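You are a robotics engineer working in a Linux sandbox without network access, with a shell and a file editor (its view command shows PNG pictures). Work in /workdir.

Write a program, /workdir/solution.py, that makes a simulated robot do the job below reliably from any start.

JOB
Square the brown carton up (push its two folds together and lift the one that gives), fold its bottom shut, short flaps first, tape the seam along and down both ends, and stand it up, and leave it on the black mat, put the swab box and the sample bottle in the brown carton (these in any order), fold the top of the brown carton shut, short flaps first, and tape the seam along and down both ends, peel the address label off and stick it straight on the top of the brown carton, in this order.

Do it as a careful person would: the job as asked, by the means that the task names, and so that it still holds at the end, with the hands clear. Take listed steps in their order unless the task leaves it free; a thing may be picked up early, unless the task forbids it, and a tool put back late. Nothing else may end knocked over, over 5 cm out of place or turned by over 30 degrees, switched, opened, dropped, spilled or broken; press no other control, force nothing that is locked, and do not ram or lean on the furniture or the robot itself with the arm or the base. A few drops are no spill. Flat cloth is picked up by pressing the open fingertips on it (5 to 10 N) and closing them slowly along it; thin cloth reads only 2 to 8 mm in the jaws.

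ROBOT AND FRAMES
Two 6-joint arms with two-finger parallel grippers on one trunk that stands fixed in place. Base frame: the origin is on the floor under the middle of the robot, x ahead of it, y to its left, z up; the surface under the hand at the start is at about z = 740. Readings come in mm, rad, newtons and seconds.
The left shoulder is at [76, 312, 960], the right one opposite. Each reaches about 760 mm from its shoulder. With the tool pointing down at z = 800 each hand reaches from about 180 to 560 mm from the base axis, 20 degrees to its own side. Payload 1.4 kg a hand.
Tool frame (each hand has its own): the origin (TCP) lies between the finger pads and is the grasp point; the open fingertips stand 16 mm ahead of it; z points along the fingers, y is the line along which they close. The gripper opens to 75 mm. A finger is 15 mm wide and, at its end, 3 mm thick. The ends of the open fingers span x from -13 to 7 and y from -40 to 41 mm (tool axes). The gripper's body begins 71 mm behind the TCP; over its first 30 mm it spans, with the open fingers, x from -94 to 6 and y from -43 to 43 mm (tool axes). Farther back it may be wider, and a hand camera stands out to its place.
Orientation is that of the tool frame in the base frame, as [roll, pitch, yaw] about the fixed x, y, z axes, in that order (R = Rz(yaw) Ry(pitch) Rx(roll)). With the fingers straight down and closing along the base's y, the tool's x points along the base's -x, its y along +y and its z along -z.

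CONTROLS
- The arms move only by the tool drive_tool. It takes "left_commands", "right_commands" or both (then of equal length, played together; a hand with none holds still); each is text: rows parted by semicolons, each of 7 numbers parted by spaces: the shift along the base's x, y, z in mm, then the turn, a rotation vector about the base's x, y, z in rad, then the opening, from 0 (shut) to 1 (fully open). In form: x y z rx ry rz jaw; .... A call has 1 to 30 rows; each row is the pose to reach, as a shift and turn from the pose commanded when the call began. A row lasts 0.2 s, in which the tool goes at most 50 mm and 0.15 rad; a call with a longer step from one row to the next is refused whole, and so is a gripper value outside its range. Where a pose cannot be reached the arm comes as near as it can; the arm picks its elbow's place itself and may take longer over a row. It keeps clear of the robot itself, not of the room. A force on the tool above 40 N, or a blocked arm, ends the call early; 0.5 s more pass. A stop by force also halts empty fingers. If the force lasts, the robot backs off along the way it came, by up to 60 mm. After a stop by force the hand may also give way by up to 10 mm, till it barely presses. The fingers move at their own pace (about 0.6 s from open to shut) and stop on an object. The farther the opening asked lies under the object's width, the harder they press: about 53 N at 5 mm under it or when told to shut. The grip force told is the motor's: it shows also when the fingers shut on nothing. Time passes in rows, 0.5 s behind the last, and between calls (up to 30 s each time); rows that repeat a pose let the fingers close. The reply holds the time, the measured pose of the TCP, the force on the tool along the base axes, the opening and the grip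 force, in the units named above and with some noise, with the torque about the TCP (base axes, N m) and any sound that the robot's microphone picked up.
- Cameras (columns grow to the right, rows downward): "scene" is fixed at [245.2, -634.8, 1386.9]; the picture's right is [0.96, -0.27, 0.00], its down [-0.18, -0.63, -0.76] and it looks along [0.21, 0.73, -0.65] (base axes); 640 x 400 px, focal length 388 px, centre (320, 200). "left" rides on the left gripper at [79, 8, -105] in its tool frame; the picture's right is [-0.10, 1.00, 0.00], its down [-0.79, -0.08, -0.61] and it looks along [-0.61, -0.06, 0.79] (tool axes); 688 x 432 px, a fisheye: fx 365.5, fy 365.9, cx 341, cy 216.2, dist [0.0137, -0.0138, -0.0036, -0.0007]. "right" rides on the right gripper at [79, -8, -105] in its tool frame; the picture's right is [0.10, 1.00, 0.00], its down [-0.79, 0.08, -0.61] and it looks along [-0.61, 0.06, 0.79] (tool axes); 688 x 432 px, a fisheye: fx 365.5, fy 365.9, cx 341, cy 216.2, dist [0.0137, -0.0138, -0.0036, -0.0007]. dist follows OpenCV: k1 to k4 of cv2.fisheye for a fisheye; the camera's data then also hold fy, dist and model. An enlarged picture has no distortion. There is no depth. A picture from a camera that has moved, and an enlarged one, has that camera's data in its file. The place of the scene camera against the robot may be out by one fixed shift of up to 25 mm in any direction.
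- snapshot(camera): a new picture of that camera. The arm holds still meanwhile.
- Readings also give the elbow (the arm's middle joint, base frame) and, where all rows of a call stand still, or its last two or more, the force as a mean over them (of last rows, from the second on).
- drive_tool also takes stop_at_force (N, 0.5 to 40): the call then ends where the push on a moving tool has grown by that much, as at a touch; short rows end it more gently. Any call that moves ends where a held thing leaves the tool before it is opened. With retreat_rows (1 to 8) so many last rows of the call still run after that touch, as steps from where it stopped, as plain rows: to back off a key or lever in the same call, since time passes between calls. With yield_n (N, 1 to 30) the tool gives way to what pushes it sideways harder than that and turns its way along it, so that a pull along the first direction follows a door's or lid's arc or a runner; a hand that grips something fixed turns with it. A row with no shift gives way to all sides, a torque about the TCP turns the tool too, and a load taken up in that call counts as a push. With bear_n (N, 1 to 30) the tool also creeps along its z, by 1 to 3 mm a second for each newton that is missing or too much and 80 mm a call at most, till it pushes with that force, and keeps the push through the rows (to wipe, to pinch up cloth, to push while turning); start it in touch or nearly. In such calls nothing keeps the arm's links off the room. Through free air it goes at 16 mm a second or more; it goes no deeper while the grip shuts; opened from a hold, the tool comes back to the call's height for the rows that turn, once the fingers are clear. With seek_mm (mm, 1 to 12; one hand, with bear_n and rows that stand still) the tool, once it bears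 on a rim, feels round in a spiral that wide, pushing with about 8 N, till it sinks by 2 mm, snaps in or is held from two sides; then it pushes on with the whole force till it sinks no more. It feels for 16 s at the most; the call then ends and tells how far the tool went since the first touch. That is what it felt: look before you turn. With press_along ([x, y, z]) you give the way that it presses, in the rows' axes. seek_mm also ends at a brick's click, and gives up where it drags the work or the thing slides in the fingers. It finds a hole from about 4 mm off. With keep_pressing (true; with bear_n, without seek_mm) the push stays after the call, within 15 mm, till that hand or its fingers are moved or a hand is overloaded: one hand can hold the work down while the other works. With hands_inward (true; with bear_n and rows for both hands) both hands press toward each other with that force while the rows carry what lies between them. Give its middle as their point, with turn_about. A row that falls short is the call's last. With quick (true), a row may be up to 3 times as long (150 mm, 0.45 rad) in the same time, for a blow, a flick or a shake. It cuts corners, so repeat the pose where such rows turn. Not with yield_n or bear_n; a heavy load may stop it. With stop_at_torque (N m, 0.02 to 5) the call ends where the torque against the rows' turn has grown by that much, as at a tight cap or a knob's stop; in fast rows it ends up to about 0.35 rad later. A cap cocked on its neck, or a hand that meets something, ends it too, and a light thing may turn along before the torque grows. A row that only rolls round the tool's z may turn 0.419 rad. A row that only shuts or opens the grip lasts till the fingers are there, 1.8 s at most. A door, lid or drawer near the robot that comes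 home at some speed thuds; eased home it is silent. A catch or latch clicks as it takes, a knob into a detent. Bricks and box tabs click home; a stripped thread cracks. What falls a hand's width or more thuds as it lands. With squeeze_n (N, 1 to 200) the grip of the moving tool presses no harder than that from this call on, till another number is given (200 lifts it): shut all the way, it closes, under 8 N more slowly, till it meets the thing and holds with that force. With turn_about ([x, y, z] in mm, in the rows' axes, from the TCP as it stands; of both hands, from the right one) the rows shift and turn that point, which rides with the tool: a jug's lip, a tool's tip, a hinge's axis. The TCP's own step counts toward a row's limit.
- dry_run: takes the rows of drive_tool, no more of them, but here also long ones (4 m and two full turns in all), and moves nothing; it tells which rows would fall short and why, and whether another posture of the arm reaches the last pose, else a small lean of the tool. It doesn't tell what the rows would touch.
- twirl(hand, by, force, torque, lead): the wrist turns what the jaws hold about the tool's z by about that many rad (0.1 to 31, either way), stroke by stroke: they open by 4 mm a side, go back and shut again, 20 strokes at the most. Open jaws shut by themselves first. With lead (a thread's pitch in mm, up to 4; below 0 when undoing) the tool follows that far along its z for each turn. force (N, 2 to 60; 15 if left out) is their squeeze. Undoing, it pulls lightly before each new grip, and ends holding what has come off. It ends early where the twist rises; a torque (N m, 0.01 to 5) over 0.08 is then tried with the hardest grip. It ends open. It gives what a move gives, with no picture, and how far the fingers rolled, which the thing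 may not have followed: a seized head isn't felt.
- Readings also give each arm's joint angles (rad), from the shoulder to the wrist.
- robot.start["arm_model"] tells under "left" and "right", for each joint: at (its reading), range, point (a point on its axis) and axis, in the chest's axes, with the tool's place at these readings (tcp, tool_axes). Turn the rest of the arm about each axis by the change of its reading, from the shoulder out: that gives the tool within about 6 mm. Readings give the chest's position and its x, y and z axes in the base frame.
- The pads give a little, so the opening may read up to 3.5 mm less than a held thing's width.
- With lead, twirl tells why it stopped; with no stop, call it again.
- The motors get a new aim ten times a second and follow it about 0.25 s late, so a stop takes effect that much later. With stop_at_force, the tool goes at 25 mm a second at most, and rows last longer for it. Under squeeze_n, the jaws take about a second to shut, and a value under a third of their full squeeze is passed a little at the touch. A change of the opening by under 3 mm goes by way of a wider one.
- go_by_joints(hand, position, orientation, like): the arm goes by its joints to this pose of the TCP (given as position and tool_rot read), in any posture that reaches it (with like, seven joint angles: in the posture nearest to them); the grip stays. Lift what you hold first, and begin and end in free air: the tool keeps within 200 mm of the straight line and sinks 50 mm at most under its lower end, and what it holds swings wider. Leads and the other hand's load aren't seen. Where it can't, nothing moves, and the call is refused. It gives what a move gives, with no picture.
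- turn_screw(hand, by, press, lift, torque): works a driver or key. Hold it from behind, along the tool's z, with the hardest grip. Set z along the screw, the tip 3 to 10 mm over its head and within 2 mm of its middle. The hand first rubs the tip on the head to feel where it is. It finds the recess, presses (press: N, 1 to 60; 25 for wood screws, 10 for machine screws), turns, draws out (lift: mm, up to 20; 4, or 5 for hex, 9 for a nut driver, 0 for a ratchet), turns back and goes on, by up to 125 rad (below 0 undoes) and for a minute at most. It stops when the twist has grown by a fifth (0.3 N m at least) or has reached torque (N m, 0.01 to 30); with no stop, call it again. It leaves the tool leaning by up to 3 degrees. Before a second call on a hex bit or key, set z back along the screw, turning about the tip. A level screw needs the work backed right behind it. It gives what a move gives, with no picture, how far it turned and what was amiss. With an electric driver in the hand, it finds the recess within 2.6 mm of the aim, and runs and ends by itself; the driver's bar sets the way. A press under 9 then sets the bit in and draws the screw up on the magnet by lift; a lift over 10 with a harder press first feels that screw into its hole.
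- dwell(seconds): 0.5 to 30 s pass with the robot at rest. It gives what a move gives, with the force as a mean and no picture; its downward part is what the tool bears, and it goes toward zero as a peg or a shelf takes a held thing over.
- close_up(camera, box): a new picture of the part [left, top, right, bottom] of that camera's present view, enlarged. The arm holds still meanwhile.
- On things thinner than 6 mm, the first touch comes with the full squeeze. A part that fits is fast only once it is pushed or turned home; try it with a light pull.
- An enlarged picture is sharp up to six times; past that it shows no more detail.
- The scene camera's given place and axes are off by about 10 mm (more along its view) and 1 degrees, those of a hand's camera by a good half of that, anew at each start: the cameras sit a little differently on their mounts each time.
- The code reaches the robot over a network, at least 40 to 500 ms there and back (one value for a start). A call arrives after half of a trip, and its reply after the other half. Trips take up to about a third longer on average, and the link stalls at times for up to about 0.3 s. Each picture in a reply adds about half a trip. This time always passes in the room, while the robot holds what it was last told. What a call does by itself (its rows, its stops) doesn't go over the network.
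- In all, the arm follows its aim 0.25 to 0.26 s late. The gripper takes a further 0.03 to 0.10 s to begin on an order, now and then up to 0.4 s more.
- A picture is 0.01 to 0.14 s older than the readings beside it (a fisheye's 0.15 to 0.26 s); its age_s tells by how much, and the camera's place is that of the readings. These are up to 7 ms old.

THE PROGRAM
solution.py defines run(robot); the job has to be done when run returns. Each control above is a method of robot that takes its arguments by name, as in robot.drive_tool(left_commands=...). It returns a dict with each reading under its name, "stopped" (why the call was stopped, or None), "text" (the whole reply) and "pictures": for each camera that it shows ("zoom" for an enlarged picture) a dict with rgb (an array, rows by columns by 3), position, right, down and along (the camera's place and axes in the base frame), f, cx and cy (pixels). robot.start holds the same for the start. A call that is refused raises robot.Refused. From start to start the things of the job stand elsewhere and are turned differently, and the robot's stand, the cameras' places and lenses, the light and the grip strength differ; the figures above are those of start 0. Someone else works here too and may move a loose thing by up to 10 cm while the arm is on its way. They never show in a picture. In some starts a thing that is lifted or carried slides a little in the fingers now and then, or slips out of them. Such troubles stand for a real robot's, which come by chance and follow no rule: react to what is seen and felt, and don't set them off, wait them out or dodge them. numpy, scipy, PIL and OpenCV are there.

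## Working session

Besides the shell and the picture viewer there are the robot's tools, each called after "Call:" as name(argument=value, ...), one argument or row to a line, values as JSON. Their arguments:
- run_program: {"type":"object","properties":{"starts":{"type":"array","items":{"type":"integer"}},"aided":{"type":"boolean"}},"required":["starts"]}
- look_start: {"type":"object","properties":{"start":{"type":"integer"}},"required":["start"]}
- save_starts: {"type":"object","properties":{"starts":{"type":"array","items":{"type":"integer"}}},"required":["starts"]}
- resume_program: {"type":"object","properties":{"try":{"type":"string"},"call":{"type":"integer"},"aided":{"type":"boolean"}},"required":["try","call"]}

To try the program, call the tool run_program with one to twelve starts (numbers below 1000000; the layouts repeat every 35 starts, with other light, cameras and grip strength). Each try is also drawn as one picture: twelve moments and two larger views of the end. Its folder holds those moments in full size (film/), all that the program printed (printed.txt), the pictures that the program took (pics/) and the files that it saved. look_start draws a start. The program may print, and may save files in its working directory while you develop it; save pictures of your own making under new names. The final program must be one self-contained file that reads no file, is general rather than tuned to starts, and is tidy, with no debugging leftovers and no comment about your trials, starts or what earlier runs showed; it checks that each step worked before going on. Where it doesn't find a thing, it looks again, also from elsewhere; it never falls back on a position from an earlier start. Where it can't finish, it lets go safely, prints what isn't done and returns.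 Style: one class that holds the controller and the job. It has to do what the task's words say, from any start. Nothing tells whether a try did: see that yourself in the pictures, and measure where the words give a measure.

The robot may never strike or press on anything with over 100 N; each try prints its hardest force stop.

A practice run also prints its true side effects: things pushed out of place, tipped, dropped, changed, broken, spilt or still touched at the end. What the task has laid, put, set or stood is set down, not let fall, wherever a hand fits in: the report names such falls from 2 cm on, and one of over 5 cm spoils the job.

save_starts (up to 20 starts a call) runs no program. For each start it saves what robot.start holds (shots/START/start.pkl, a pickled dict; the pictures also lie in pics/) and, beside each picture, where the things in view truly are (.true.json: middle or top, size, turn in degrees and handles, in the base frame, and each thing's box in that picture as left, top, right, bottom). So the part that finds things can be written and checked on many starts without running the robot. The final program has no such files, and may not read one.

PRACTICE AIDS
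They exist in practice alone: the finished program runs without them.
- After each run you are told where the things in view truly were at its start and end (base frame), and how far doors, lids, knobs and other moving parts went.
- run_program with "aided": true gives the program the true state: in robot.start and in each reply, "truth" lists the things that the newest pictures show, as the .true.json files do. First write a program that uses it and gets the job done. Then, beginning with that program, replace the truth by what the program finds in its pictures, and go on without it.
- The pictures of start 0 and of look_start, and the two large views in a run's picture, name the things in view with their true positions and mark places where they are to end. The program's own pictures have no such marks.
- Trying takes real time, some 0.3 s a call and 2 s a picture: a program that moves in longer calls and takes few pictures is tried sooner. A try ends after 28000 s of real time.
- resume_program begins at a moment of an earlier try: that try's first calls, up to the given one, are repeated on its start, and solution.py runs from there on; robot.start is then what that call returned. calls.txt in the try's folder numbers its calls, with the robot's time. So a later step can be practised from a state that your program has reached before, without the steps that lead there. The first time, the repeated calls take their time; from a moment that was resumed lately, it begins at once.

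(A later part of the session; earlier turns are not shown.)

```bash
cd /workdir; for r in 008 009 010 011 012 013; do for d in runs/${r}_*; do echo "#### $d"; awk '/^def run/{p=1} p' $d/solution.py | head -24 | cut -c1-200; (cat $d/log.txt 2>/dev/null || cat $d/printed.txt) | cut -c1-170 | head -22; done; done 2>&1 | head -230
```

```text
#### runs/008_start3
def run(robot):
    tolog()
    d=Dev(robot)
    RL=rx(-15)@DOWN; RR=rx(20)@DOWN
    zl=744.5;zr=745
    d.go(left=tip((380,190,800),RL,0),right=tip((380,-180,800),RR,0))
    d.go(left=tip((380,190,zl),RL,0),right=tip((380,-180,zr),RR,0),v=15)
    d.go(left=tip((380,160,zl),RL,0),right=tip((380,-160,zr),RR,0),v=5); d.show('left');d.show('right');d.carton()
    d.go(right=tip((380,-155,zr+25),RR,0),v=5); d.show('left');d.show('right');d.carton()
    for k in range(1,9):
        d.go(left=tip((380,160-5*k,zl),rx(-2*k)@RL,0),right=tip((380,-155+5*k,zr+25),rx(2*k)@RR,0),v=3); d.show('left');d.show('right');d.carton()
        if d.T['brown carton left wall']['now']>10: break
    d.zoomat(A(380,0,780),200)
    d.save('held')
[3 t5.8] l p[376.3 173.8 759. ] lag[-0.7  9.7 -1. ] dR[ 2.7  0.2 -0.6] F[-1.5  5.2  3.6] M[-0.04, -0.01, -0.02] w0.2 g41 q[0.25, 0.67, 1.89, 0.53, 1.36, 0.24]
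[3 t5.8] r p[ 375.5 -173.1  758.9] lag[-1.5 -7.6 -1.1] dR[-1.6 -0.1  0.4] F[-2.7 -5.1  4.2] M[0.05, -0.05, -0.01] w0.2 g40 q[0.21, 0.66, 1.92, 0.48, 1.26, 0.21]
 carton ([380.0, 71.0, 744.0], -90.0, 0, '') BBF=0 BTF~0 BW=178 FBF=0 LBF=0 LTF=0 LW=2 RBF=0 RTF=0 RW=2
[4 t7.7] l p[376.2 173.9 758.9] lag[-0.8  9.8 -1.1] dR[ 2.8  0.2 -0.7] F[-1.6  5.   3.3] M[0.02, -0.04, -0.03] w0.2 g41 q[0.25, 0.67, 1.89, 0.53, 1.36, 0.24]
[4 t7.7] r p[ 375.4 -171.8  780.8] lag[ -1.6 -11.3  -4.2] dR[-3.1 -0.   0.8] F[ 0.4 -5.5 -0.9] M[-0.03, -0.08, -0.03] w0.2 g41 q[0.22, 0.61, 1.9, 0.57, 1.28, 0.22]
 carton ([380.0, 71.0, 750.0], -90.0, 4, '') BBF=0 BTF~0 BW=178 FBF=0 LBF=0 LTF=0 LW=2 RBF=0 RTF=0 RW=2
[5 t8.8] l p[375.8 174.  758.2] lag[-1.2 14.3 -1.6] dR[ 4.1 -0.2 -0.5] F[3.  5.9 4.7] M[0.15, -0.04, -0.03] w0.2 g41 q[0.24, 0.67, 1.9, 0.52, 1.35, 0.24]
[5 t8.8] r p[ 375.  -171.8  779.7] lag[ -2.  -15.8  -5.1] dR[-5.  -0.1  0.7] F[ 1.4 -5.9  0.7] M[-0.1, 0.01, -0.07] w0.2 g40 q[0.22, 0.61, 1.91, 0.56, 1.28, 0.22]
 carton ([380.0, 71.0, 750.0], -90.0, 3, '') BBF=0 BTF~0 BW=178 FBF=0 LBF=0 LTF=0 LW=2 RBF=0 RTF=0 RW=2
[6 t10.0] l p[375.6 173.6 758.1] lag[-1.4 18.4 -1.5] dR[ 5.5 -0.2 -0.8] F[2.7 8.1 6.3] M[0.14, -0.03, -0.01] w0.2 g41 q[0.24, 0.67, 1.9, 0.52, 1.34, 0.23]
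[6 t10.0] r p[ 374.7 -171.6  778. ] lag[ -2.3 -20.1  -6.6] dR[-6.1  0.1  0.4] F[ 1.7 -7.2 -0.1] M[-0.11, 0.06, -0.01] w0.2 g41 q[0.21, 0.62, 1.91, 0.55, 1.26, 0.22]
 carton ([380.0, 71.0, 749.0], -90.0, 3, '') BBF=0 BTF~0 BW=178 FBF=0 LBF=0 LTF=0 LW=2 RBF=0 RTF=0 RW=2
[7 t11.1] l p[375.1 173.  757.7] lag[-1.9 22.3 -1.7] dR[ 6.6 -0.4 -0.8] F[ 4.1 10.3 11. ] M[0.15, -0.02, 0.0] w0.2 g41 q[0.24, 0.66, 1.91, 0.5, 1.33, 0.23]
[7 t11.1] r p[ 373.6 -171.2  775.8] lag[ -3.4 -24.2  -8.6] dR[-7.4 -0.   0.3] F[-2.7 -8.6  1.4] M[-0.21, 0.01, -0.1] w0.2 g40 q[0.21, 0.62, 1.92, 0.53, 1.25, 0.22]
 carton ([379.0, 71.0, 748.0], -90.0, 3, '') BBF=0 BTF~0 BW=178 FBF=0 LBF=0 LTF=0 LW=2 RBF=0 RTF=0 RW=2
[8 t12.3] l p[374.9 172.6 757.4] lag[-2.1 26.3 -1.8] dR[ 7.8 -0.2 -1.1] F[ 1.7 14.2 14.7] M[0.16, -0.07, -0.06] w0.2 g40 q[0.23, 0.67, 1.91, 0.5, 1.31, 0.22]
[8 t12.3] r p[ 373.5 -170.9  774.5] lag[ -3.5 -28.4  -9.6] dR[-8.8 -0.1  0.4] F[  1.3 -10.7   1.2] M[-0.15, 0.06, -0.05] w0.2 g40 q[0.21, 0.62, 1.93, 0.52, 1.24, 0.21]
 carton ([379.0, 71.0, 748.0], -90.0, 2, '') BBF=0 BTF~0 BW=178 FBF=0 LBF=0 LTF=0 LW=2 RBF=0 RTF=0 RW=2
[9 t13.4] l p[374.7 172.4 756.8] lag[-2.3 30.6 -2.2] dR[ 9.  -0.1 -0.8] F[ 2.8 16.2 23. ] M[0.29, -0.03, -0.06] w0.2 g40 q[0.22, 0.67, 1.92, 0.5, 1.3, 0.22]
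[9 t13.4] r p[ 373.6 -170.7  771.6] lag[ -3.4 -32.7 -12.3] dR[-10.   -0.    0.5] F[ -0.7 -11.6   2.4] M[-0.31, 0.03, -0.14] w0.2 g40 q[0.2, 0.63, 1.93, 0.51, 1.23, 0.2]
 carton ([379.0, 71.0, 747.0], -90.0, 2, '') BBF=0 BTF~0 BW=178 FBF=0 LBF=0 LTF=0 LW=2 RBF=0 RTF=0 RW=2
[10 t14.6] l p[374.5 172.1 756.5] lag[-2.5 34.8 -2.3] dR[10.  -0.2 -0.7] F[ 3.  19.7 27.6] M[0.28, 0.03, -0.09] w0.2 g40 q[0.22, 0.67, 1.92, 0.48, 1.28, 0.22]
#### runs/009_start3
def run(robot):
    tolog()
    d=Dev(robot)
    RL=rx(-18)@DOWN; RR=rx(18)@DOWN
    zl=744.5;zr=745
    d.go(left=tip((380,190,800),RL,0),right=tip((380,-180,800),RR,0))
    d.go(left=tip((380,190,zl),RL,0),right=tip((380,-180,zr),RR,0),v=15)
    for F in [3,8,13,18,23,28,33]:
        d.go(left=d.push('left',tip((380,170,zl),RL,0),(0,-F,0)),right=d.push('right',tip((380,-169,zr),RR,0),(0,F,0)),v=4,hold=2); d.show('left');d.show('right');d.carton()
        if d.T['brown carton left wall']['now']>10: break
        if F==23: d.save('f23');d.zoomat(A(380,-170,760),60)
    for dz in [5,10,20,30]:
        d.go(right=d.push('right',tip((380,-169,zr+dz),RR,0),(0,F,0)),v=4,hold=2); d.show('left');d.show('right');d.carton()
        if d.T['brown carton left wall']['now']>10: break
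    d.zoomat(A(380,0,780),200)
    d.save('held')
[3 t6.8] l p[377.1 175.  761.2] lag[-1.3 12.2 -2.1] dR[ 3.1  0.1 -0.7] F[-1.8  7.6  4.4] M[-0.02, -0.05, -0.02] w0.2 g41 q[0.2, 0.66, 1.91, 0.5, 1.27, 0.2]
[3 t6.8] r p[ 377.5 -172.5  761.3] lag[ -1.  -10.7  -2.6] dR[-2.6  0.   0.3] F[-0.1 -5.9  2.7] M[0.04, -0.05, -0.03] w0.2 g40 q[0.21, 0.66, 1.91, 0.5, 1.26, 0.21]
 carton ([380.0, 71.0, 744.0], -90.0, 0, '') BBF=0 BTF~0 BW=178 FBF=0 LBF=0 LTF=0 LW=2 RBF=0 RTF=0 RW=2
[4 t9.1] l p[376.5 172.9 761.9] lag[-3.6 29.9 -8.5] dR[ 8.4  0.  -0.8] F[ 1.9 13.8  2.5] M[0.03, 0.0, 0.11] w0.2 g40 q[0.22, 0.66, 1.91, 0.5, 1.28, 0.2]
[4 t9.1] r p[ 376.6 -170.6  761.8] lag[ -3.5 -28.7  -9.1] dR[-8.1 -0.1  0.7] F[  1.  -12.7   1.9] M[-0.05, -0.04, -0.05] w0.2 g40 q[0.22, 0.66, 1.92, 0.5, 1.28, 0.21]
 carton ([379.0, 71.0, 744.0], -90.0, 0, '') BBF=0 BTF~0 BW=178 FBF=0 LBF=0 LTF=0 LW=2 RBF=0 RTF=0 RW=2
[5 t11.5] l p[375.5 170.1 762. ] lag[ -5.2  46.5 -16.5] dR[13.5 -0.1 -1.2] F[ 2.  20.9  5.2] M[0.15, -0.01, 0.13] w0.2 g40 q[0.23, 0.66, 1.91, 0.51, 1.29, 0.2]
[5 t11.5] r p[ 374.2 -168.9  762.1] lag[ -6.6 -46.3 -17. ] dR[-13.5   0.1   1.3] F[ -2.3 -21.8   2. ] M[-0.09, 0.02, -0.06] w0.2 g40 q[0.23, 0.66, 1.91, 0.52, 1.29, 0.2]
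 carton ([378.0, 70.0, 744.0], -90.0, 0, '') BBF=0 BTF~0 BW=178 FBF=0 LBF=0 LTF=0 LW=2 RBF=0 RTF=0 RW=2
[6 t13.8] l p[374.1 167.9 762.7] lag[ -6.2  63.  -25.1] dR[18.9 -0.4 -1.2] F[-1.5 27.3  2.5] M[0.19, -0.03, 0.14] w0.2 g40 q[0.24, 0.66, 1.9, 0.52, 1.3, 0.19]
[6 t13.8] r p[ 372.8 -167.3  762.5] lag[ -7.6 -63.5 -25.9] dR[-18.7  -0.4   1.1] F[ -0.3 -28.    2.9] M[-0.12, -0.06, -0.19] w0.2 g41 q[0.24, 0.66, 1.91, 0.52, 1.3, 0.2]
 carton ([377.0, 70.0, 744.0], -90.0, 0, '') BBF=0 BTF~0 BW=178 FBF=0 LBF=0 LTF=0 LW=2 RBF=0 RTF=0 RW=2
   [7] stops so far: 1
   [7] stopped in row 8 (left hand): the arm was blocked (hand on something outside); the commanded pose is now the measured one
[7 t16.2] l p[365.9 174.6 761.6] lag[0. 0. 0.] dR[0. 0. 0.] F[-1.8  2.4  0.5] M[0.41, 0.03, -0.09] w0.2 g41 q[0.26, 0.65, 1.9, 0.56, 1.36, 0.17]
[7 t16.2] r p[ 370.3 -173.6  760.9] lag[0. 0. 0.] dR[0. 0. 0.] F[ 0.1 -2.7 -0.5] M[-0.28, 0.03, 0.06] w0.2 g40 q[0.26, 0.66, 1.9, 0.55, 1.36, 0.17]
 carton ([373.0, 71.0, 744.0], -89.0, 0, '') BBF=0 BTF~0 BW=178 FBF=0 LBF=0 LTF=0 LW=2 RBF=0 RTF=0 RW=2
SAVED f23 call 7
   [9] stops so far: 2
   [9] stopped in row 25 (left hand): the arm was blocked (hand on something outside); the commanded pose is now the measured one
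[9 t22.2] l p[354.4 180.8 763. ] lag[0. 0. 0.] dR[0. 0. 0.] F[ 2.5 -0.5 -1.2] M[0.07, 0.01, -0.06] w0.2 g40 q[0.27, 0.66, 1.9, 0.62, 1.39, 0.15]
[9 t22.2] r p[ 364.6 -177.3  761.7] lag[0. 0. 0.] dR[0. 0. 0.] F[-0.2 -0.8 -1.4] M[-0.09, -0.01, 0.03] w0.2 g41 q[0.27, 0.66, 1.9, 0.57, 1.39, 0.16]
#### runs/010_start3
def run(robot):
    tolog()
    d=Dev(robot)
    d.go(right=tip((240,-190,830),ry(-20)@DOWN,1),left=tip((250,170,830),ry(-20)@DOWN,1))
    d.go(right=tip((230,-150,770),ry(-20)@DOWN,1),left=tip((230,150,770),ry(-20)@DOWN,1))
    hz(d,'right',(270,-160,750),35); hz(d,'left',(270,160,750),35)
    d.go(right=tip((240,-190,830),DOWN,0),left=tip((250,170,930),DOWN,1))
    d.go(right=tip((380,-185,830),DOWN,0))
    d.go(right=tip((380,-185,745),DOWN,0),v=15)
    for dz in [3,0,-3,-6,-9,-12]:
        d.go(right=tip((380,-185,742+dz),DOWN,0),v=3,hold=2); d.show('right')
    for dx,dy,a in [(6,0,0),(12,0,0),(-6,0,0),(-12,0,0),(0,-6,0),(0,-12,0),(0,6,0),(0,0,0),(0,0,10),(0,0,-10)]:
        d.go(right=tip((380+dx,-185+dy,730),ry(a/2)@rz(a)@DOWN,0),v=3,hold=2); d.show('right')
    d.go(right=tip((380,-185,830),DOWN,0)); d.show('right')
   [2] left hand out of reach, approached as far as the arm can: row 3 (row 3: the arm would meet the robot's body; short by 8.0 mm and 0.0 rad)
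   [2] right hand out of reach, approached as far as the arm can: row 3 (row 3: the arm would meet the robot's body; short by 9.0 mm and 0.0 rad)
[10 t11.7] r p[ 377.7 -185.5  761.8] lag[ 0.7 -0.5  0.8] dR[-0.5 -0.4 -0.2] F[0.4 0.  0.4] M[-0.07, -0.01, 0.0] w0.0 g41 q[0.31, 0.68, 1.83, 0.62, 1.58, 0.31]
[11 t13.0] r p[ 378.  -186.2  758.4] lag[ 1.  -1.2  0.4] dR[-0.5 -0.4 -0.2] F[0.1 0.4 0. ] M[-0.04, 0.03, 0.01] w0.0 g41 q[0.31, 0.69, 1.84, 0.61, 1.58, 0.31]
[12 t14.3] r p[ 377.3 -186.2  757.4] lag[ 0.3 -1.2  2.4] dR[-0.4 -0.3 -0.1] F[0.  0.2 6.1] M[-0.07, -0.01, 0.02] w0.0 g41 q[0.31, 0.69, 1.84, 0.61, 1.58, 0.31]
[13 t15.7] r p[ 377.4 -185.9  756.8] lag[ 0.4 -0.9  4.8] dR[-0.5 -0.1 -0.1] F[-1.3 -0.5 12.6] M[-0.05, -0.03, -0.03] w0.0 g41 q[0.31, 0.69, 1.83, 0.61, 1.58, 0.31]
[14 t17.0] r p[ 377.2 -185.8  756.4] lag[ 0.2 -0.8  7.4] dR[-0.5  0.1 -0.1] F[-0.6 -0.9 17.5] M[-0.04, -0.02, -0.01] w0.0 g40 q[0.31, 0.7, 1.83, 0.62, 1.58, 0.31]
[15 t18.4] r p[ 376.2 -186.   755.5] lag[-0.8 -1.   9.5] dR[-0.5  0.4 -0. ] F[ 0.8 -0.6 25.3] M[-0.06, -0.02, -0.06] w0.0 g41 q[0.31, 0.7, 1.83, 0.62, 1.58, 0.31]
[16 t19.9] r p[ 377.4 -186.2  756. ] lag[-5.6 -1.2 10. ] dR[-0.5  1.5 -0.1] F[ 0.1 -0.1 24.6] M[-0.04, 0.0, -0.03] w0.0 g41 q[0.3, 0.72, 1.8, 0.65, 1.57, 0.31]
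[17 t21.4] r p[ 378.4 -186.5  756.4] lag[-10.6  -1.5  10.4] dR[-0.5  2.2 -0.1] F[-0.7  0.1 20. ] M[-0.03, -0.14, -0.01] w0.0 g40 q[0.3, 0.73, 1.78, 0.67, 1.57, 0.3]
[18 t23.8] r p[ 373.3 -185.6  755. ] lag[ 2.3 -0.6  9. ] dR[-0.1 -0.1  0.2] F[ 3.7 -1.2 25.1] M[-0.01, -0.01, -0.05] w0.0 g40 q[0.31, 0.69, 1.86, 0.6, 1.57, 0.31]
[19 t25.3] r p[ 372.7 -185.7  754.9] lag[ 7.7 -0.7  8.9] dR[-0.  -1.5  0.3] F[ 3.9 -1.6 25.6] M[0.02, -0.02, -0.05] w0.0 g41 q[0.31, 0.67, 1.89, 0.56, 1.58, 0.31]
[20 t27.5] r p[ 375.9 -188.   755.5] lag[-1.1  3.   9.5] dR[ 0.8  0.4 -0.1] F[ 1.2  1.7 25.4] M[-0.04, 0.01, 0.03] w0.0 g41 q[0.3, 0.7, 1.84, 0.61, 1.56, 0.3]
[21 t29.0] r p[ 375.4 -189.2  755.3] lag[-1.6  7.8  9.3] dR[ 2.2  0.8 -0.4] F[ 1.9  2.1 23.4] M[-0.05, 0.03, 0.02] w0.0 g41 q[0.28, 0.69, 1.85, 0.6, 1.53, 0.29]
[22 t31.4] r p[ 376.1 -184.   756. ] lag[-0.9 -5.  10. ] dR[-1.1  0.6  0.6] F[ 1.4 -2.8 23.7] M[0.01, 0.01, 0.0] w0.0 g41 q[0.32, 0.71, 1.82, 0.63, 1.59, 0.31]
[23 t32.9] r p[ 375.3 -186.1  755.3] lag[-1.7 -1.1  9.3] dR[-0.6  0.6  0.4] F[ 2.7 -0.1 23.5] M[-0.06, 0.03, 0.0] w0.0 g41 q[0.31, 0.7, 1.83, 0.62, 1.58, 0.3]
[24 t34.5] r p[ 377.7 -185.8  756.6] lag[-0.8 -0.3 10.4] dR[-0.4  0.3 -0.2] F[ 2.6 -0.1 23.6] M[0.01, -0.31, -0.06] w0.0 g41 q[0.32, 0.78, 1.71, 0.75, 1.55, 0.14]
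[25 t36.4] r p[ 373.7 -186.2  755.3] lag[-2.  -1.7  9.6] dR[-0.7  0.5  1.2] F[ 0.7 -2.1 26.9] M[-0.04, 0.01, 0.06] w0.0 g41 q[0.3, 0.63, 1.96, 0.49, 1.6, 0.46]
[26 t37.7] r p[ 377.3 -184.2  844.5] lag[ 0.3  0.8 -1.5] dR[-0.3  0.  -0.3] F[-0.5 -0.9 -0.4] M[-0.08, -0.02, -0.02] w0.0 g40 q[0.31, 0.52, 1.72, 0.9, 1.58, 0.32]
#### runs/011_start3
def run(robot):
    tolog()
    d=Dev(robot)
    d.zoomat(A(330,-170,750),50)
    zl=744.5;zr=745
    for al,ar in [(18,18),(0,0),(30,10),(5,25)]:
        RL=rx(-al)@DOWN; RR=rx(ar)@DOWN
        c=d.T['brown carton']['centre']; x,y=c[0],c[1]-70
        d.go(left=tip((x,y+190,800),RL,0),right=tip((x,y-182,800),RR,0))
        d.go(left=tip((x,y+190,zl),RL,0),right=tip((x,y-182,zr),RR,0),v=15)
        print('angles',al,ar)
        for F,dz in [(4,0),(12,0),(12,20),(20,20),(28,20),(28,40)]:
            d.go(left=d.push('left',tip((x,y+174,zl),RL,0),(0,-F,0)),right=d.push('right',tip((x,y-173,zr+dz),RR,0),(0,F,0)),v=8,w=.05,hold=1)
            if F>=20: d.show('left');d.show('right');d.carton()
            if ang(d)>10: break
        hz(d,'right',d.pose('right')[0]+A(0,10,-10),40);hz(d,'left',d.pose('left')[0]+A(0,-10,-10),40)
        if ang(d)>10: break
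        d.go(left=d.push('left',tip((x,y+174,zl),RL,0),(0,-4,0)),right=d.push('right',tip((x,y-173,zr),RR,0),(0,4,0)),v=8,w=.05)
        d.go(left=tip((x,y+190,zl),RL,0),right=tip((x,y-182,zr),RR,0),v=15)
        d.go(left=tip((x,y+190,800),RL,0),right=tip((x,y-182,800),RR,0))
    d.save('held')
angles 18 18
[7 t10.6] l p[377.  171.4 762.3] lag[ -4.3  39.9 -17.7] dR[12.4 -1.  -2.1] F[-2.3 18.3  2.7] M[0.25, -0.08, -0.09] w0.2 g40 q[0.2, 0.66, 1.92, 0.49, 1.24, 0.22]
[7 t10.6] r p[ 375.7 -170.6  783.5] lag[ -5.5 -40.1 -17. ] dR[-12.2  -0.7   2. ] F[ -0.2 -15.7   0.2] M[-0.16, -0.02, 0.1] w0.2 g41 q[0.2, 0.61, 1.91, 0.56, 1.23, 0.23]
 carton ([379.0, 70.0, 750.0], -90.0, 4, '') BBF=0 BTF~0 BW=178 FBF=0 LBF=0 LTF=0 LW=2 RBF=0 RTF=0 RW=2
[8 t12.1] l p[376.8 169.7 762.9] lag[ -5.1  55.3 -28.1] dR[17.5 -1.6 -2.5] F[ 1.4 24.3  1.2] M[0.28, 0.04, -0.13] w0.2 g39 q[0.2, 0.66, 1.92, 0.49, 1.23, 0.23]
[8 t12.1] r p[ 376.  -168.6  783.3] lag[ -5.7 -55.2 -28.1] dR[-17.3  -1.4   2.5] F[ -1.  -24.6   1.3] M[-0.28, 0.0, 0.14] w0.2 g41 q[0.2, 0.61, 1.91, 0.56, 1.23, 0.24]
 carton ([380.0, 70.0, 750.0], -90.0, 3, '') BBF=0 BTF~0 BW=178 FBF=0 LBF=0 LTF=0 LW=2 RBF=0 RTF=0 RW=2
[9 t13.6] l p[376.7 169.7 763. ] lag[ -5.2  55.3 -28. ] dR[17.5 -1.6 -2.5] F[ 0.5 23.2  0.1] M[0.36, 0.03, -0.15] w0.2 g40 q[0.2, 0.66, 1.92, 0.49, 1.23, 0.24]
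[9 t13.6] r p[ 377.9 -167.7  802.8] lag[ -3.6 -54.3 -28.6] dR[-17.2  -1.4   2.1] F[  0.6 -21.3   0.5] M[-0.4, -0.05, 0.13] w0.2 g40 q[0.2, 0.57, 1.88, 0.62, 1.23, 0.25]
 carton ([380.0, 70.0, 755.0], -90.0, 7, '') BBF=0 BTF~0 BW=178 FBF=0 LBF=0 LTF=0 LW=2 RBF=0 RTF=0 RW=2
angles 0 0
[20 t29.4] l p[376.4 167.7 762.6] lag[-11.5  52.4  -7. ] dR[14.5  1.2 -3.3] F[-2.6 19.7  1.5] M[0.12, -0.06, -0.08] w0.2 g40 q[0.34, 0.69, 1.81, 0.63, 1.55, 0.36]
[20 t29.4] r p[ 376.7 -165.4  782.6] lag[-11.  -51.1  -7.4] dR[-13.9   1.3   3.3] F[ -1.2 -18.7   2.1] M[0.0, -0.04, 0.11] w0.2 g41 q[0.34, 0.64, 1.8, 0.69, 1.54, 0.36]
 carton ([378.0, 71.0, 750.0], -90.0, 3, '') BBF=0 BTF~0 BW=178 FBF=0 LBF=0 LTF=0 LW=2 RBF=0 RTF=0 RW=2
[21 t30.9] l p[376.5 165.8 762.6] lag[-14.9  72.9 -14.8] dR[20.3  1.2 -4.1] F[-3.1 24.   4.4] M[0.3, -0.07, -0.13] w0.2 g39 q[0.34, 0.69, 1.81, 0.63, 1.55, 0.37]
[21 t30.9] r p[ 376.3 -163.8  782.8] lag[-14.8 -71.8 -15. ] dR[-19.7   1.2   4. ] F[ -1.7 -23.8   0.9] M[-0.16, 0.0, 0.14] w0.2 g40 q[0.34, 0.64, 1.8, 0.69, 1.54, 0.37]
 carton ([378.0, 71.0, 750.0], -90.0, 3, '') BBF=0 BTF~0 BW=178 FBF=0 LBF=0 LTF=0 LW=2 RBF=0 RTF=0 RW=2
[22 t32.5] l p[376.5 165.8 762.6] lag[-14.9  72.9 -14.8] dR[20.3  1.2 -4.1] F[-1.4 23.7  2.5] M[0.33, 0.0, -0.15] w0.2 g39 q[0.34, 0.69, 1.81, 0.63, 1.55, 0.37]
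[22 t32.5] r p[ 376.4 -162.1  800.7] lag[-14.3 -70.  -16.9] dR[-19.5   1.    3.7] F[ -0.7 -22.1   1.3] M[-0.21, -0.11, 0.12] w0.2 g40 q[0.35, 0.6, 1.78, 0.74, 1.53, 0.38]
 carton ([378.0, 71.0, 755.0], -89.0, 6, '') BBF=0 BTF~0 BW=178 FBF=0 FTF=0 LBF=0 LTF=0 LW=2 RBF=0 RTF=0 RW=2
angles 30 10
[33 t48.3] l p[372.9 176.  762. ] lag[ -0.9  31.6 -20.9] dR[10.7 -1.8 -1.7] F[-0.2 16.7  0.9] M[0.22, 0.0, -0.08] w0.2 g39 q[0.1, 0.69, 1.96, 0.44, 1.02, 0.13]
#### runs/012_start3
def run(robot):
    tolog()
    d=Dev(robot)
    zl=744.5;zr=745
    for al,ar in [(35,18)]:
        RL=rx(-al)@DOWN; RR=rx(ar)@DOWN
        c=d.T['brown carton']['centre']; x,y=c[0],c[1]-70
        d.go(left=tip((x,y+190,800),RL,0),right=tip((x,y-182,800),RR,0))
        d.go(left=tip((x,y+190,zl),RL,0),right=tip((x,y-182,zr),RR,0),v=15)
        for F,dz in [(4,0),(12,0),(12,20),(20,20),(28,20),(30,40),(30,80)]:
            d.go(left=d.push('left',tip((x,y+174-dz**2/680,zl+dz),RL,0),(0,-F,-F*-dz/340)),right=d.push('right',tip((x,y-173,zr),RR,0),(0,F,0)),v=8,w=.05,hold=1)
            if F>=20: d.show('left');d.carton()
            if ang(d)>10: return
        d.go(left=d.push('left',tip((x,y+174,zl),RL,0),(0,-4,0)),right=d.push('right',tip((x,y-173,zr),RR,0),(0,4,0)),v=8,w=.05)
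        d.go(left=tip((x,y+190,zl),RL,0),right=tip((x,y-182,zr),RR,0),v=15)
        d.go(left=tip((x,y+190,800),RL,0),right=tip((x,y-182,800),RR,0))
    d.carton()
    c=d.T['brown carton']['centre']; x,y=c[0],c[1]-70
    RL=ry(-25)@rz(-90)@DOWN
    d.go(left=tip((x-130,y+60,800),RL,0))
    d.go(left=tip((x-130,y+60,735),RL,0),v=5,stop_at_force=5); d.show('left')
    z=(d.pose('left')[0]+d.pose('left')[1]@A(-3,0,16))[2]; print(z)
    d.go(left=tip((x-130,y+60,z+7),RL,0),v=5)
    d.go(left=tip((x-116,y+60,z+7),RL,0),v=3); d.show('left'); d.carton()
[6 t10.1] l p[373.9 175.3 782.2] lag[ -1.2  28.8 -22.6] dR[10.6 -2.1 -1.5] F[ 2.  17.2  0.7] M[0.21, -0.02, -0.11] w0.2 g40 q[0.07, 0.66, 1.95, 0.49, 0.93, 0.1]
 carton ([378.0, 70.0, 759.0], -90.0, 4, '') BBF=0 BTF=0 BW=178 FBF~0 LBF=0 LTF=0 LW=2 RBF=0 RTF=0 RW=2
[7 t11.6] l p[373.6 173.  784.4] lag[ -0.3  38.9 -33.1] dR[14.9 -2.9 -1.8] F[-1.9 23.2  1.9] M[0.39, -0.1, -0.15] w0.2 g41 q[0.07, 0.66, 1.95, 0.5, 0.92, 0.12]
 carton ([378.0, 70.0, 756.0], -89.0, 7, '') BBF=0 BTF=0 BW=172 FBF~0 LBF=0 LTF=0 LW=8 RBF=0 RTF=0 RW=8
[8 t13.4] l p[373.  167.9 810.1] lag[  0.   39.7 -33.5] dR[15.3 -2.8 -1.7] F[-2.8 26.7  5.1] M[0.39, -0.1, -0.15] w0.2 g41 q[0.08, 0.6, 1.93, 0.58, 0.89, 0.13]
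 carton ([378.0, 67.0, 769.0], -89.0, 14, '') BBF=0 BTF=0 BW=164 FBF~0 LBF=0 LTF=0 LW=15 RBF=0 RTF=0 RW=15
#### runs/013_start3
def run(robot):
    tolog()
    d=Dev(robot)
    zl=744.5;zr=745
    RL=rx(-35)@DOWN; RR=rx(18)@DOWN
    x,y=380,0
    d.go(left=tip((x,y+190,800),RL,0),right=tip((x,y-182,800),RR,0))
    d.go(left=tip((x,y+190,zl),RL,0),right=tip((x,y-182,zr),RR,0),v=15)
    for F,dz in [(4,0),(12,0),(12,20),(20,20),(28,20),(28,40),(10,50)]:
        d.go(left=d.push('left',tip((x,y+174-dz**2/400,zl+dz),RL,0),(0,-F,F*dz/340)),right=d.push('right',tip((x,y-173,zr),RR,0),(0,F,0)),v=8,w=.05,hold=1)
        brief(d,F)
    def diag(th): return math.sqrt(200**2+140**2+2*200*140*cosd(th))
    th=20; F=8
    for f in [.5,0]:
        hl=200*sind(th)*f; hr=140*sind(th)*(1-f); D=math.sqrt((diag(th)+7)**2-(hl-hr)**2)
        d.go(left=d.push('left',tip((x,y+D/2,zl+hl),rx(-25)@DOWN,0),(0,-F,0)),right=d.push('right',tip((x,y-D/2,zr+hr),RR,0),(0,F,0)),v=8,w=.05,hold=1); brief(d)
    yl=y+D/2
    def at(th,F):
        d.go(left=d.push('left',tip((x,yl,zl),rx(-25)@DOWN,0),(0,-F,0)),right=d.push('right',tip((x,yl-207-140*cosd(th),zr+140*sind(th)-min(12,th/4)),rx(18-th/9)@DOWN,0),(0,F,0)),v=8,w=.05,hold=1); br
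    for th in [30,40,50,60,70,80,90]: at(th,3)
    d.zoomat(A(380,0,800),200)
    d.save('sq90')
    for th in [80,70,60,50,40]: at(th,0)
    d.call('dwell',seconds=10); brief(d)
4 [3] l[379.5 170.5 746.7] F[ 0.4  3.4 -1. ] r[ 380.6 -167.5  747.5] F[-1.5 -3.3  1.4]  carton ([379.0, 72.0, 744.0], -90.0, 0, '') BBF=0 BTF~0 BW=178 FBF=0 LBF=0 LTF=0 L
12 [4] l[379.1 169.2 748.1] F[ 0.9 10.1 -0.1] r[ 380.3 -165.3  747.3] F[ 0.2 -9.3 -0.2]  carton ([379.0, 72.0, 744.0], -90.0, 0, '') BBF=0 BTF~0 BW=178 FBF=0 LBF=0 LTF=0 
12 [5] l[378.4 167.6 766.6] F[ 0.8  9.1 -1.2] r[ 380.4 -166.7  746.8] F[  0.3 -10.3  -1.2]  carton ([379.0, 71.0, 757.0], -90.0, 4, '') BBF=0 BTF=0 BW=178 FBF~0 LBF=0 LTF
20 [6] l[376.8 165.3 769.2] F[ 1.5 15.9  1.1] r[ 379.7 -166.   746.8] F[  2.1 -14.8  -1.5]  carton ([378.0, 70.0, 758.0], -89.0, 4, '') BBF=0 BTF=0 BW=178 FBF~0 LBF=0 LTF
28 [7] l[376.  162.8 771.2] F[ 1.  23.1  1.2] r[ 380.9 -164.   747.3] F[  1.6 -22.9  -1.5]  carton ([378.0, 69.0, 755.0], -89.0, 7, '') BBF=0 BTF=0 BW=172 FBF~0 LBF=0 LTF
28 [8] l[376.5 158.8 794.9] F[-0.1 25.2  3.6] r[ 380.6 -163.8  746.9] F[ -0.7 -23.9  -0.9]  carton ([378.0, 68.0, 767.0], -89.0, 14, '') BBF=0 BTF=0 BW=165 FBF~0 LBF=0 LT
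10 [9] l[377.2 160.2 800.5] F[ 1.2  8.  -0.7] r[ 379.3 -168.9  746.2] F[ 1.1 -7.8 -1.5]  carton ([377.0, 66.0, 771.0], -90.0, 15, '') BBF=0 BTF=0 BW=163 FBF~0 LBF=0 LTF=0
 [10] l[379.5 166.9 780.9] F[-1.   6.4  1.2] r[ 381.  -168.   768.6] F[-0.1 -6.6 -2.1]  carton ([381.0, 69.0, 766.0], -90.0, 7, '') BBF=0 BTF=0 BW=166 FBF~0 LBF=0 LTF=0 L
 [11] l[380.2 166.3 746.7] F[0.  6.9 1.1] r[ 381.7 -166.   792.9] F[ 2.3 -6.2 -1. ]  carton ([381.0, 68.0, 750.0], -90.0, 3, '') BBF=0 BTF~0 BW=167 FBF=0 LBF=0 LTF=0 LW=1
30 [12] l[379.6 168.6 745.6] F[1.  4.3 1.7] r[ 380.2 -163.3  805.4] F[ 0.3 -4.7 -0.4]  carton ([380.0, 69.0, 754.0], -90.0, 6, '') BBF=0 BTF=0 BW=168 FBF=0 LBF=0 LTF=0 LW
40 [13] l[379.4 170.1 745.2] F[1.9 5.4 0.5] r[ 377.7 -157.8  823. ] F[-0.5 -7.5 -0.3]  carton ([379.0, 71.0, 759.0], -90.0, 9, '') BBF=0 BTF=0 BW=168 FBF=0 LBF=0 LTF=0 LW
50 [14] l[378.7 173.5 744.5] F[-1.2  6.6  4.4] r[ 375.4 -147.8  837.4] F[-0.5 -8.9  1.5]  carton ([378.0, 75.0, 759.0], -91.0, 9, '') BBF=0 BTF=0 BW=162 FBF=0 LBF=0 LTF=0
60 [15] l[378.9 173.4 744.1] F[-0.9  4.8  0.7] r[ 379.7 -115.7  854.3] F[-0.9 -7.4  2.3]  carton ([380.0, 73.0, 744.0], -90.0, 0, '') BBF=0 BTF=0 BW=129 FBF=0 LBF=0 LTF=0
70 [16] l[379.1 173.9 743.7] F[-1.1  5.4  0.7] r[379.  -96.2 867. ] F[-0.8 -8.2  8.9]  carton ([380.0, 73.0, 744.0], -90.0, 0, '') BBF=0 BTF=0 BW=119 FBF=0 LBF=0 LTF=0 LW
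80 [17] l[379.3 174.3 743.5] F[-1.5  4.7 -0.2] r[378.6 -71.1 877.4] F[ 2.3 -7.7 16. ]  carton ([380.0, 73.0, 744.0], -90.0, 0, '') BBF=0 BTF=0 BW=108 FBF=0 LBF=0 LTF=0 LW
90 [18] l[379.2 174.6 743.3] F[-1.8  6.8  1.1] r[378.8 -35.1 884.4] F[-1.9 -5.4 17.1]  carton ([380.0, 73.0, 744.0], -90.0, 0, '') BBF=0 BTF=0 BW=92 FBF=0 LBF=0 LTF=3 LW=
SAVED sq90 call 19
80 [20] l[379.5 175.1 743.3] F[-1.7  2.2  2.6] r[378.5 -67.3 878.7] F[-0.1 -5.7 17.1]  carton ([380.0, 73.0, 744.0], -90.0, 0, '') BBF=0 BTF=0 BW=106 FBF=0 LBF=0 LTF=1 LW
70 [21] l[379.4 175.2 743.2] F[0.9 2.4 2. ] r[378.2 -98.5 865.8] F[ 5.  -4.5  9.1]  carton ([380.0, 73.0, 744.0], -90.0, 0, '') BBF=0 BTF=0 BW=120 FBF=0 LBF=0 LTF=1 LW=59
60 [22] l[379.4 175.1 743.2] F[1.9 2.4 2. ] r[ 378.4 -116.9  853. ] F[ 2.8 -2.   3. ]  carton ([379.0, 74.0, 744.0], -90.0, 0, '') BBF=0 BTF=0 BW=130 FBF=0 LBF=0 LTF=1 LW
```

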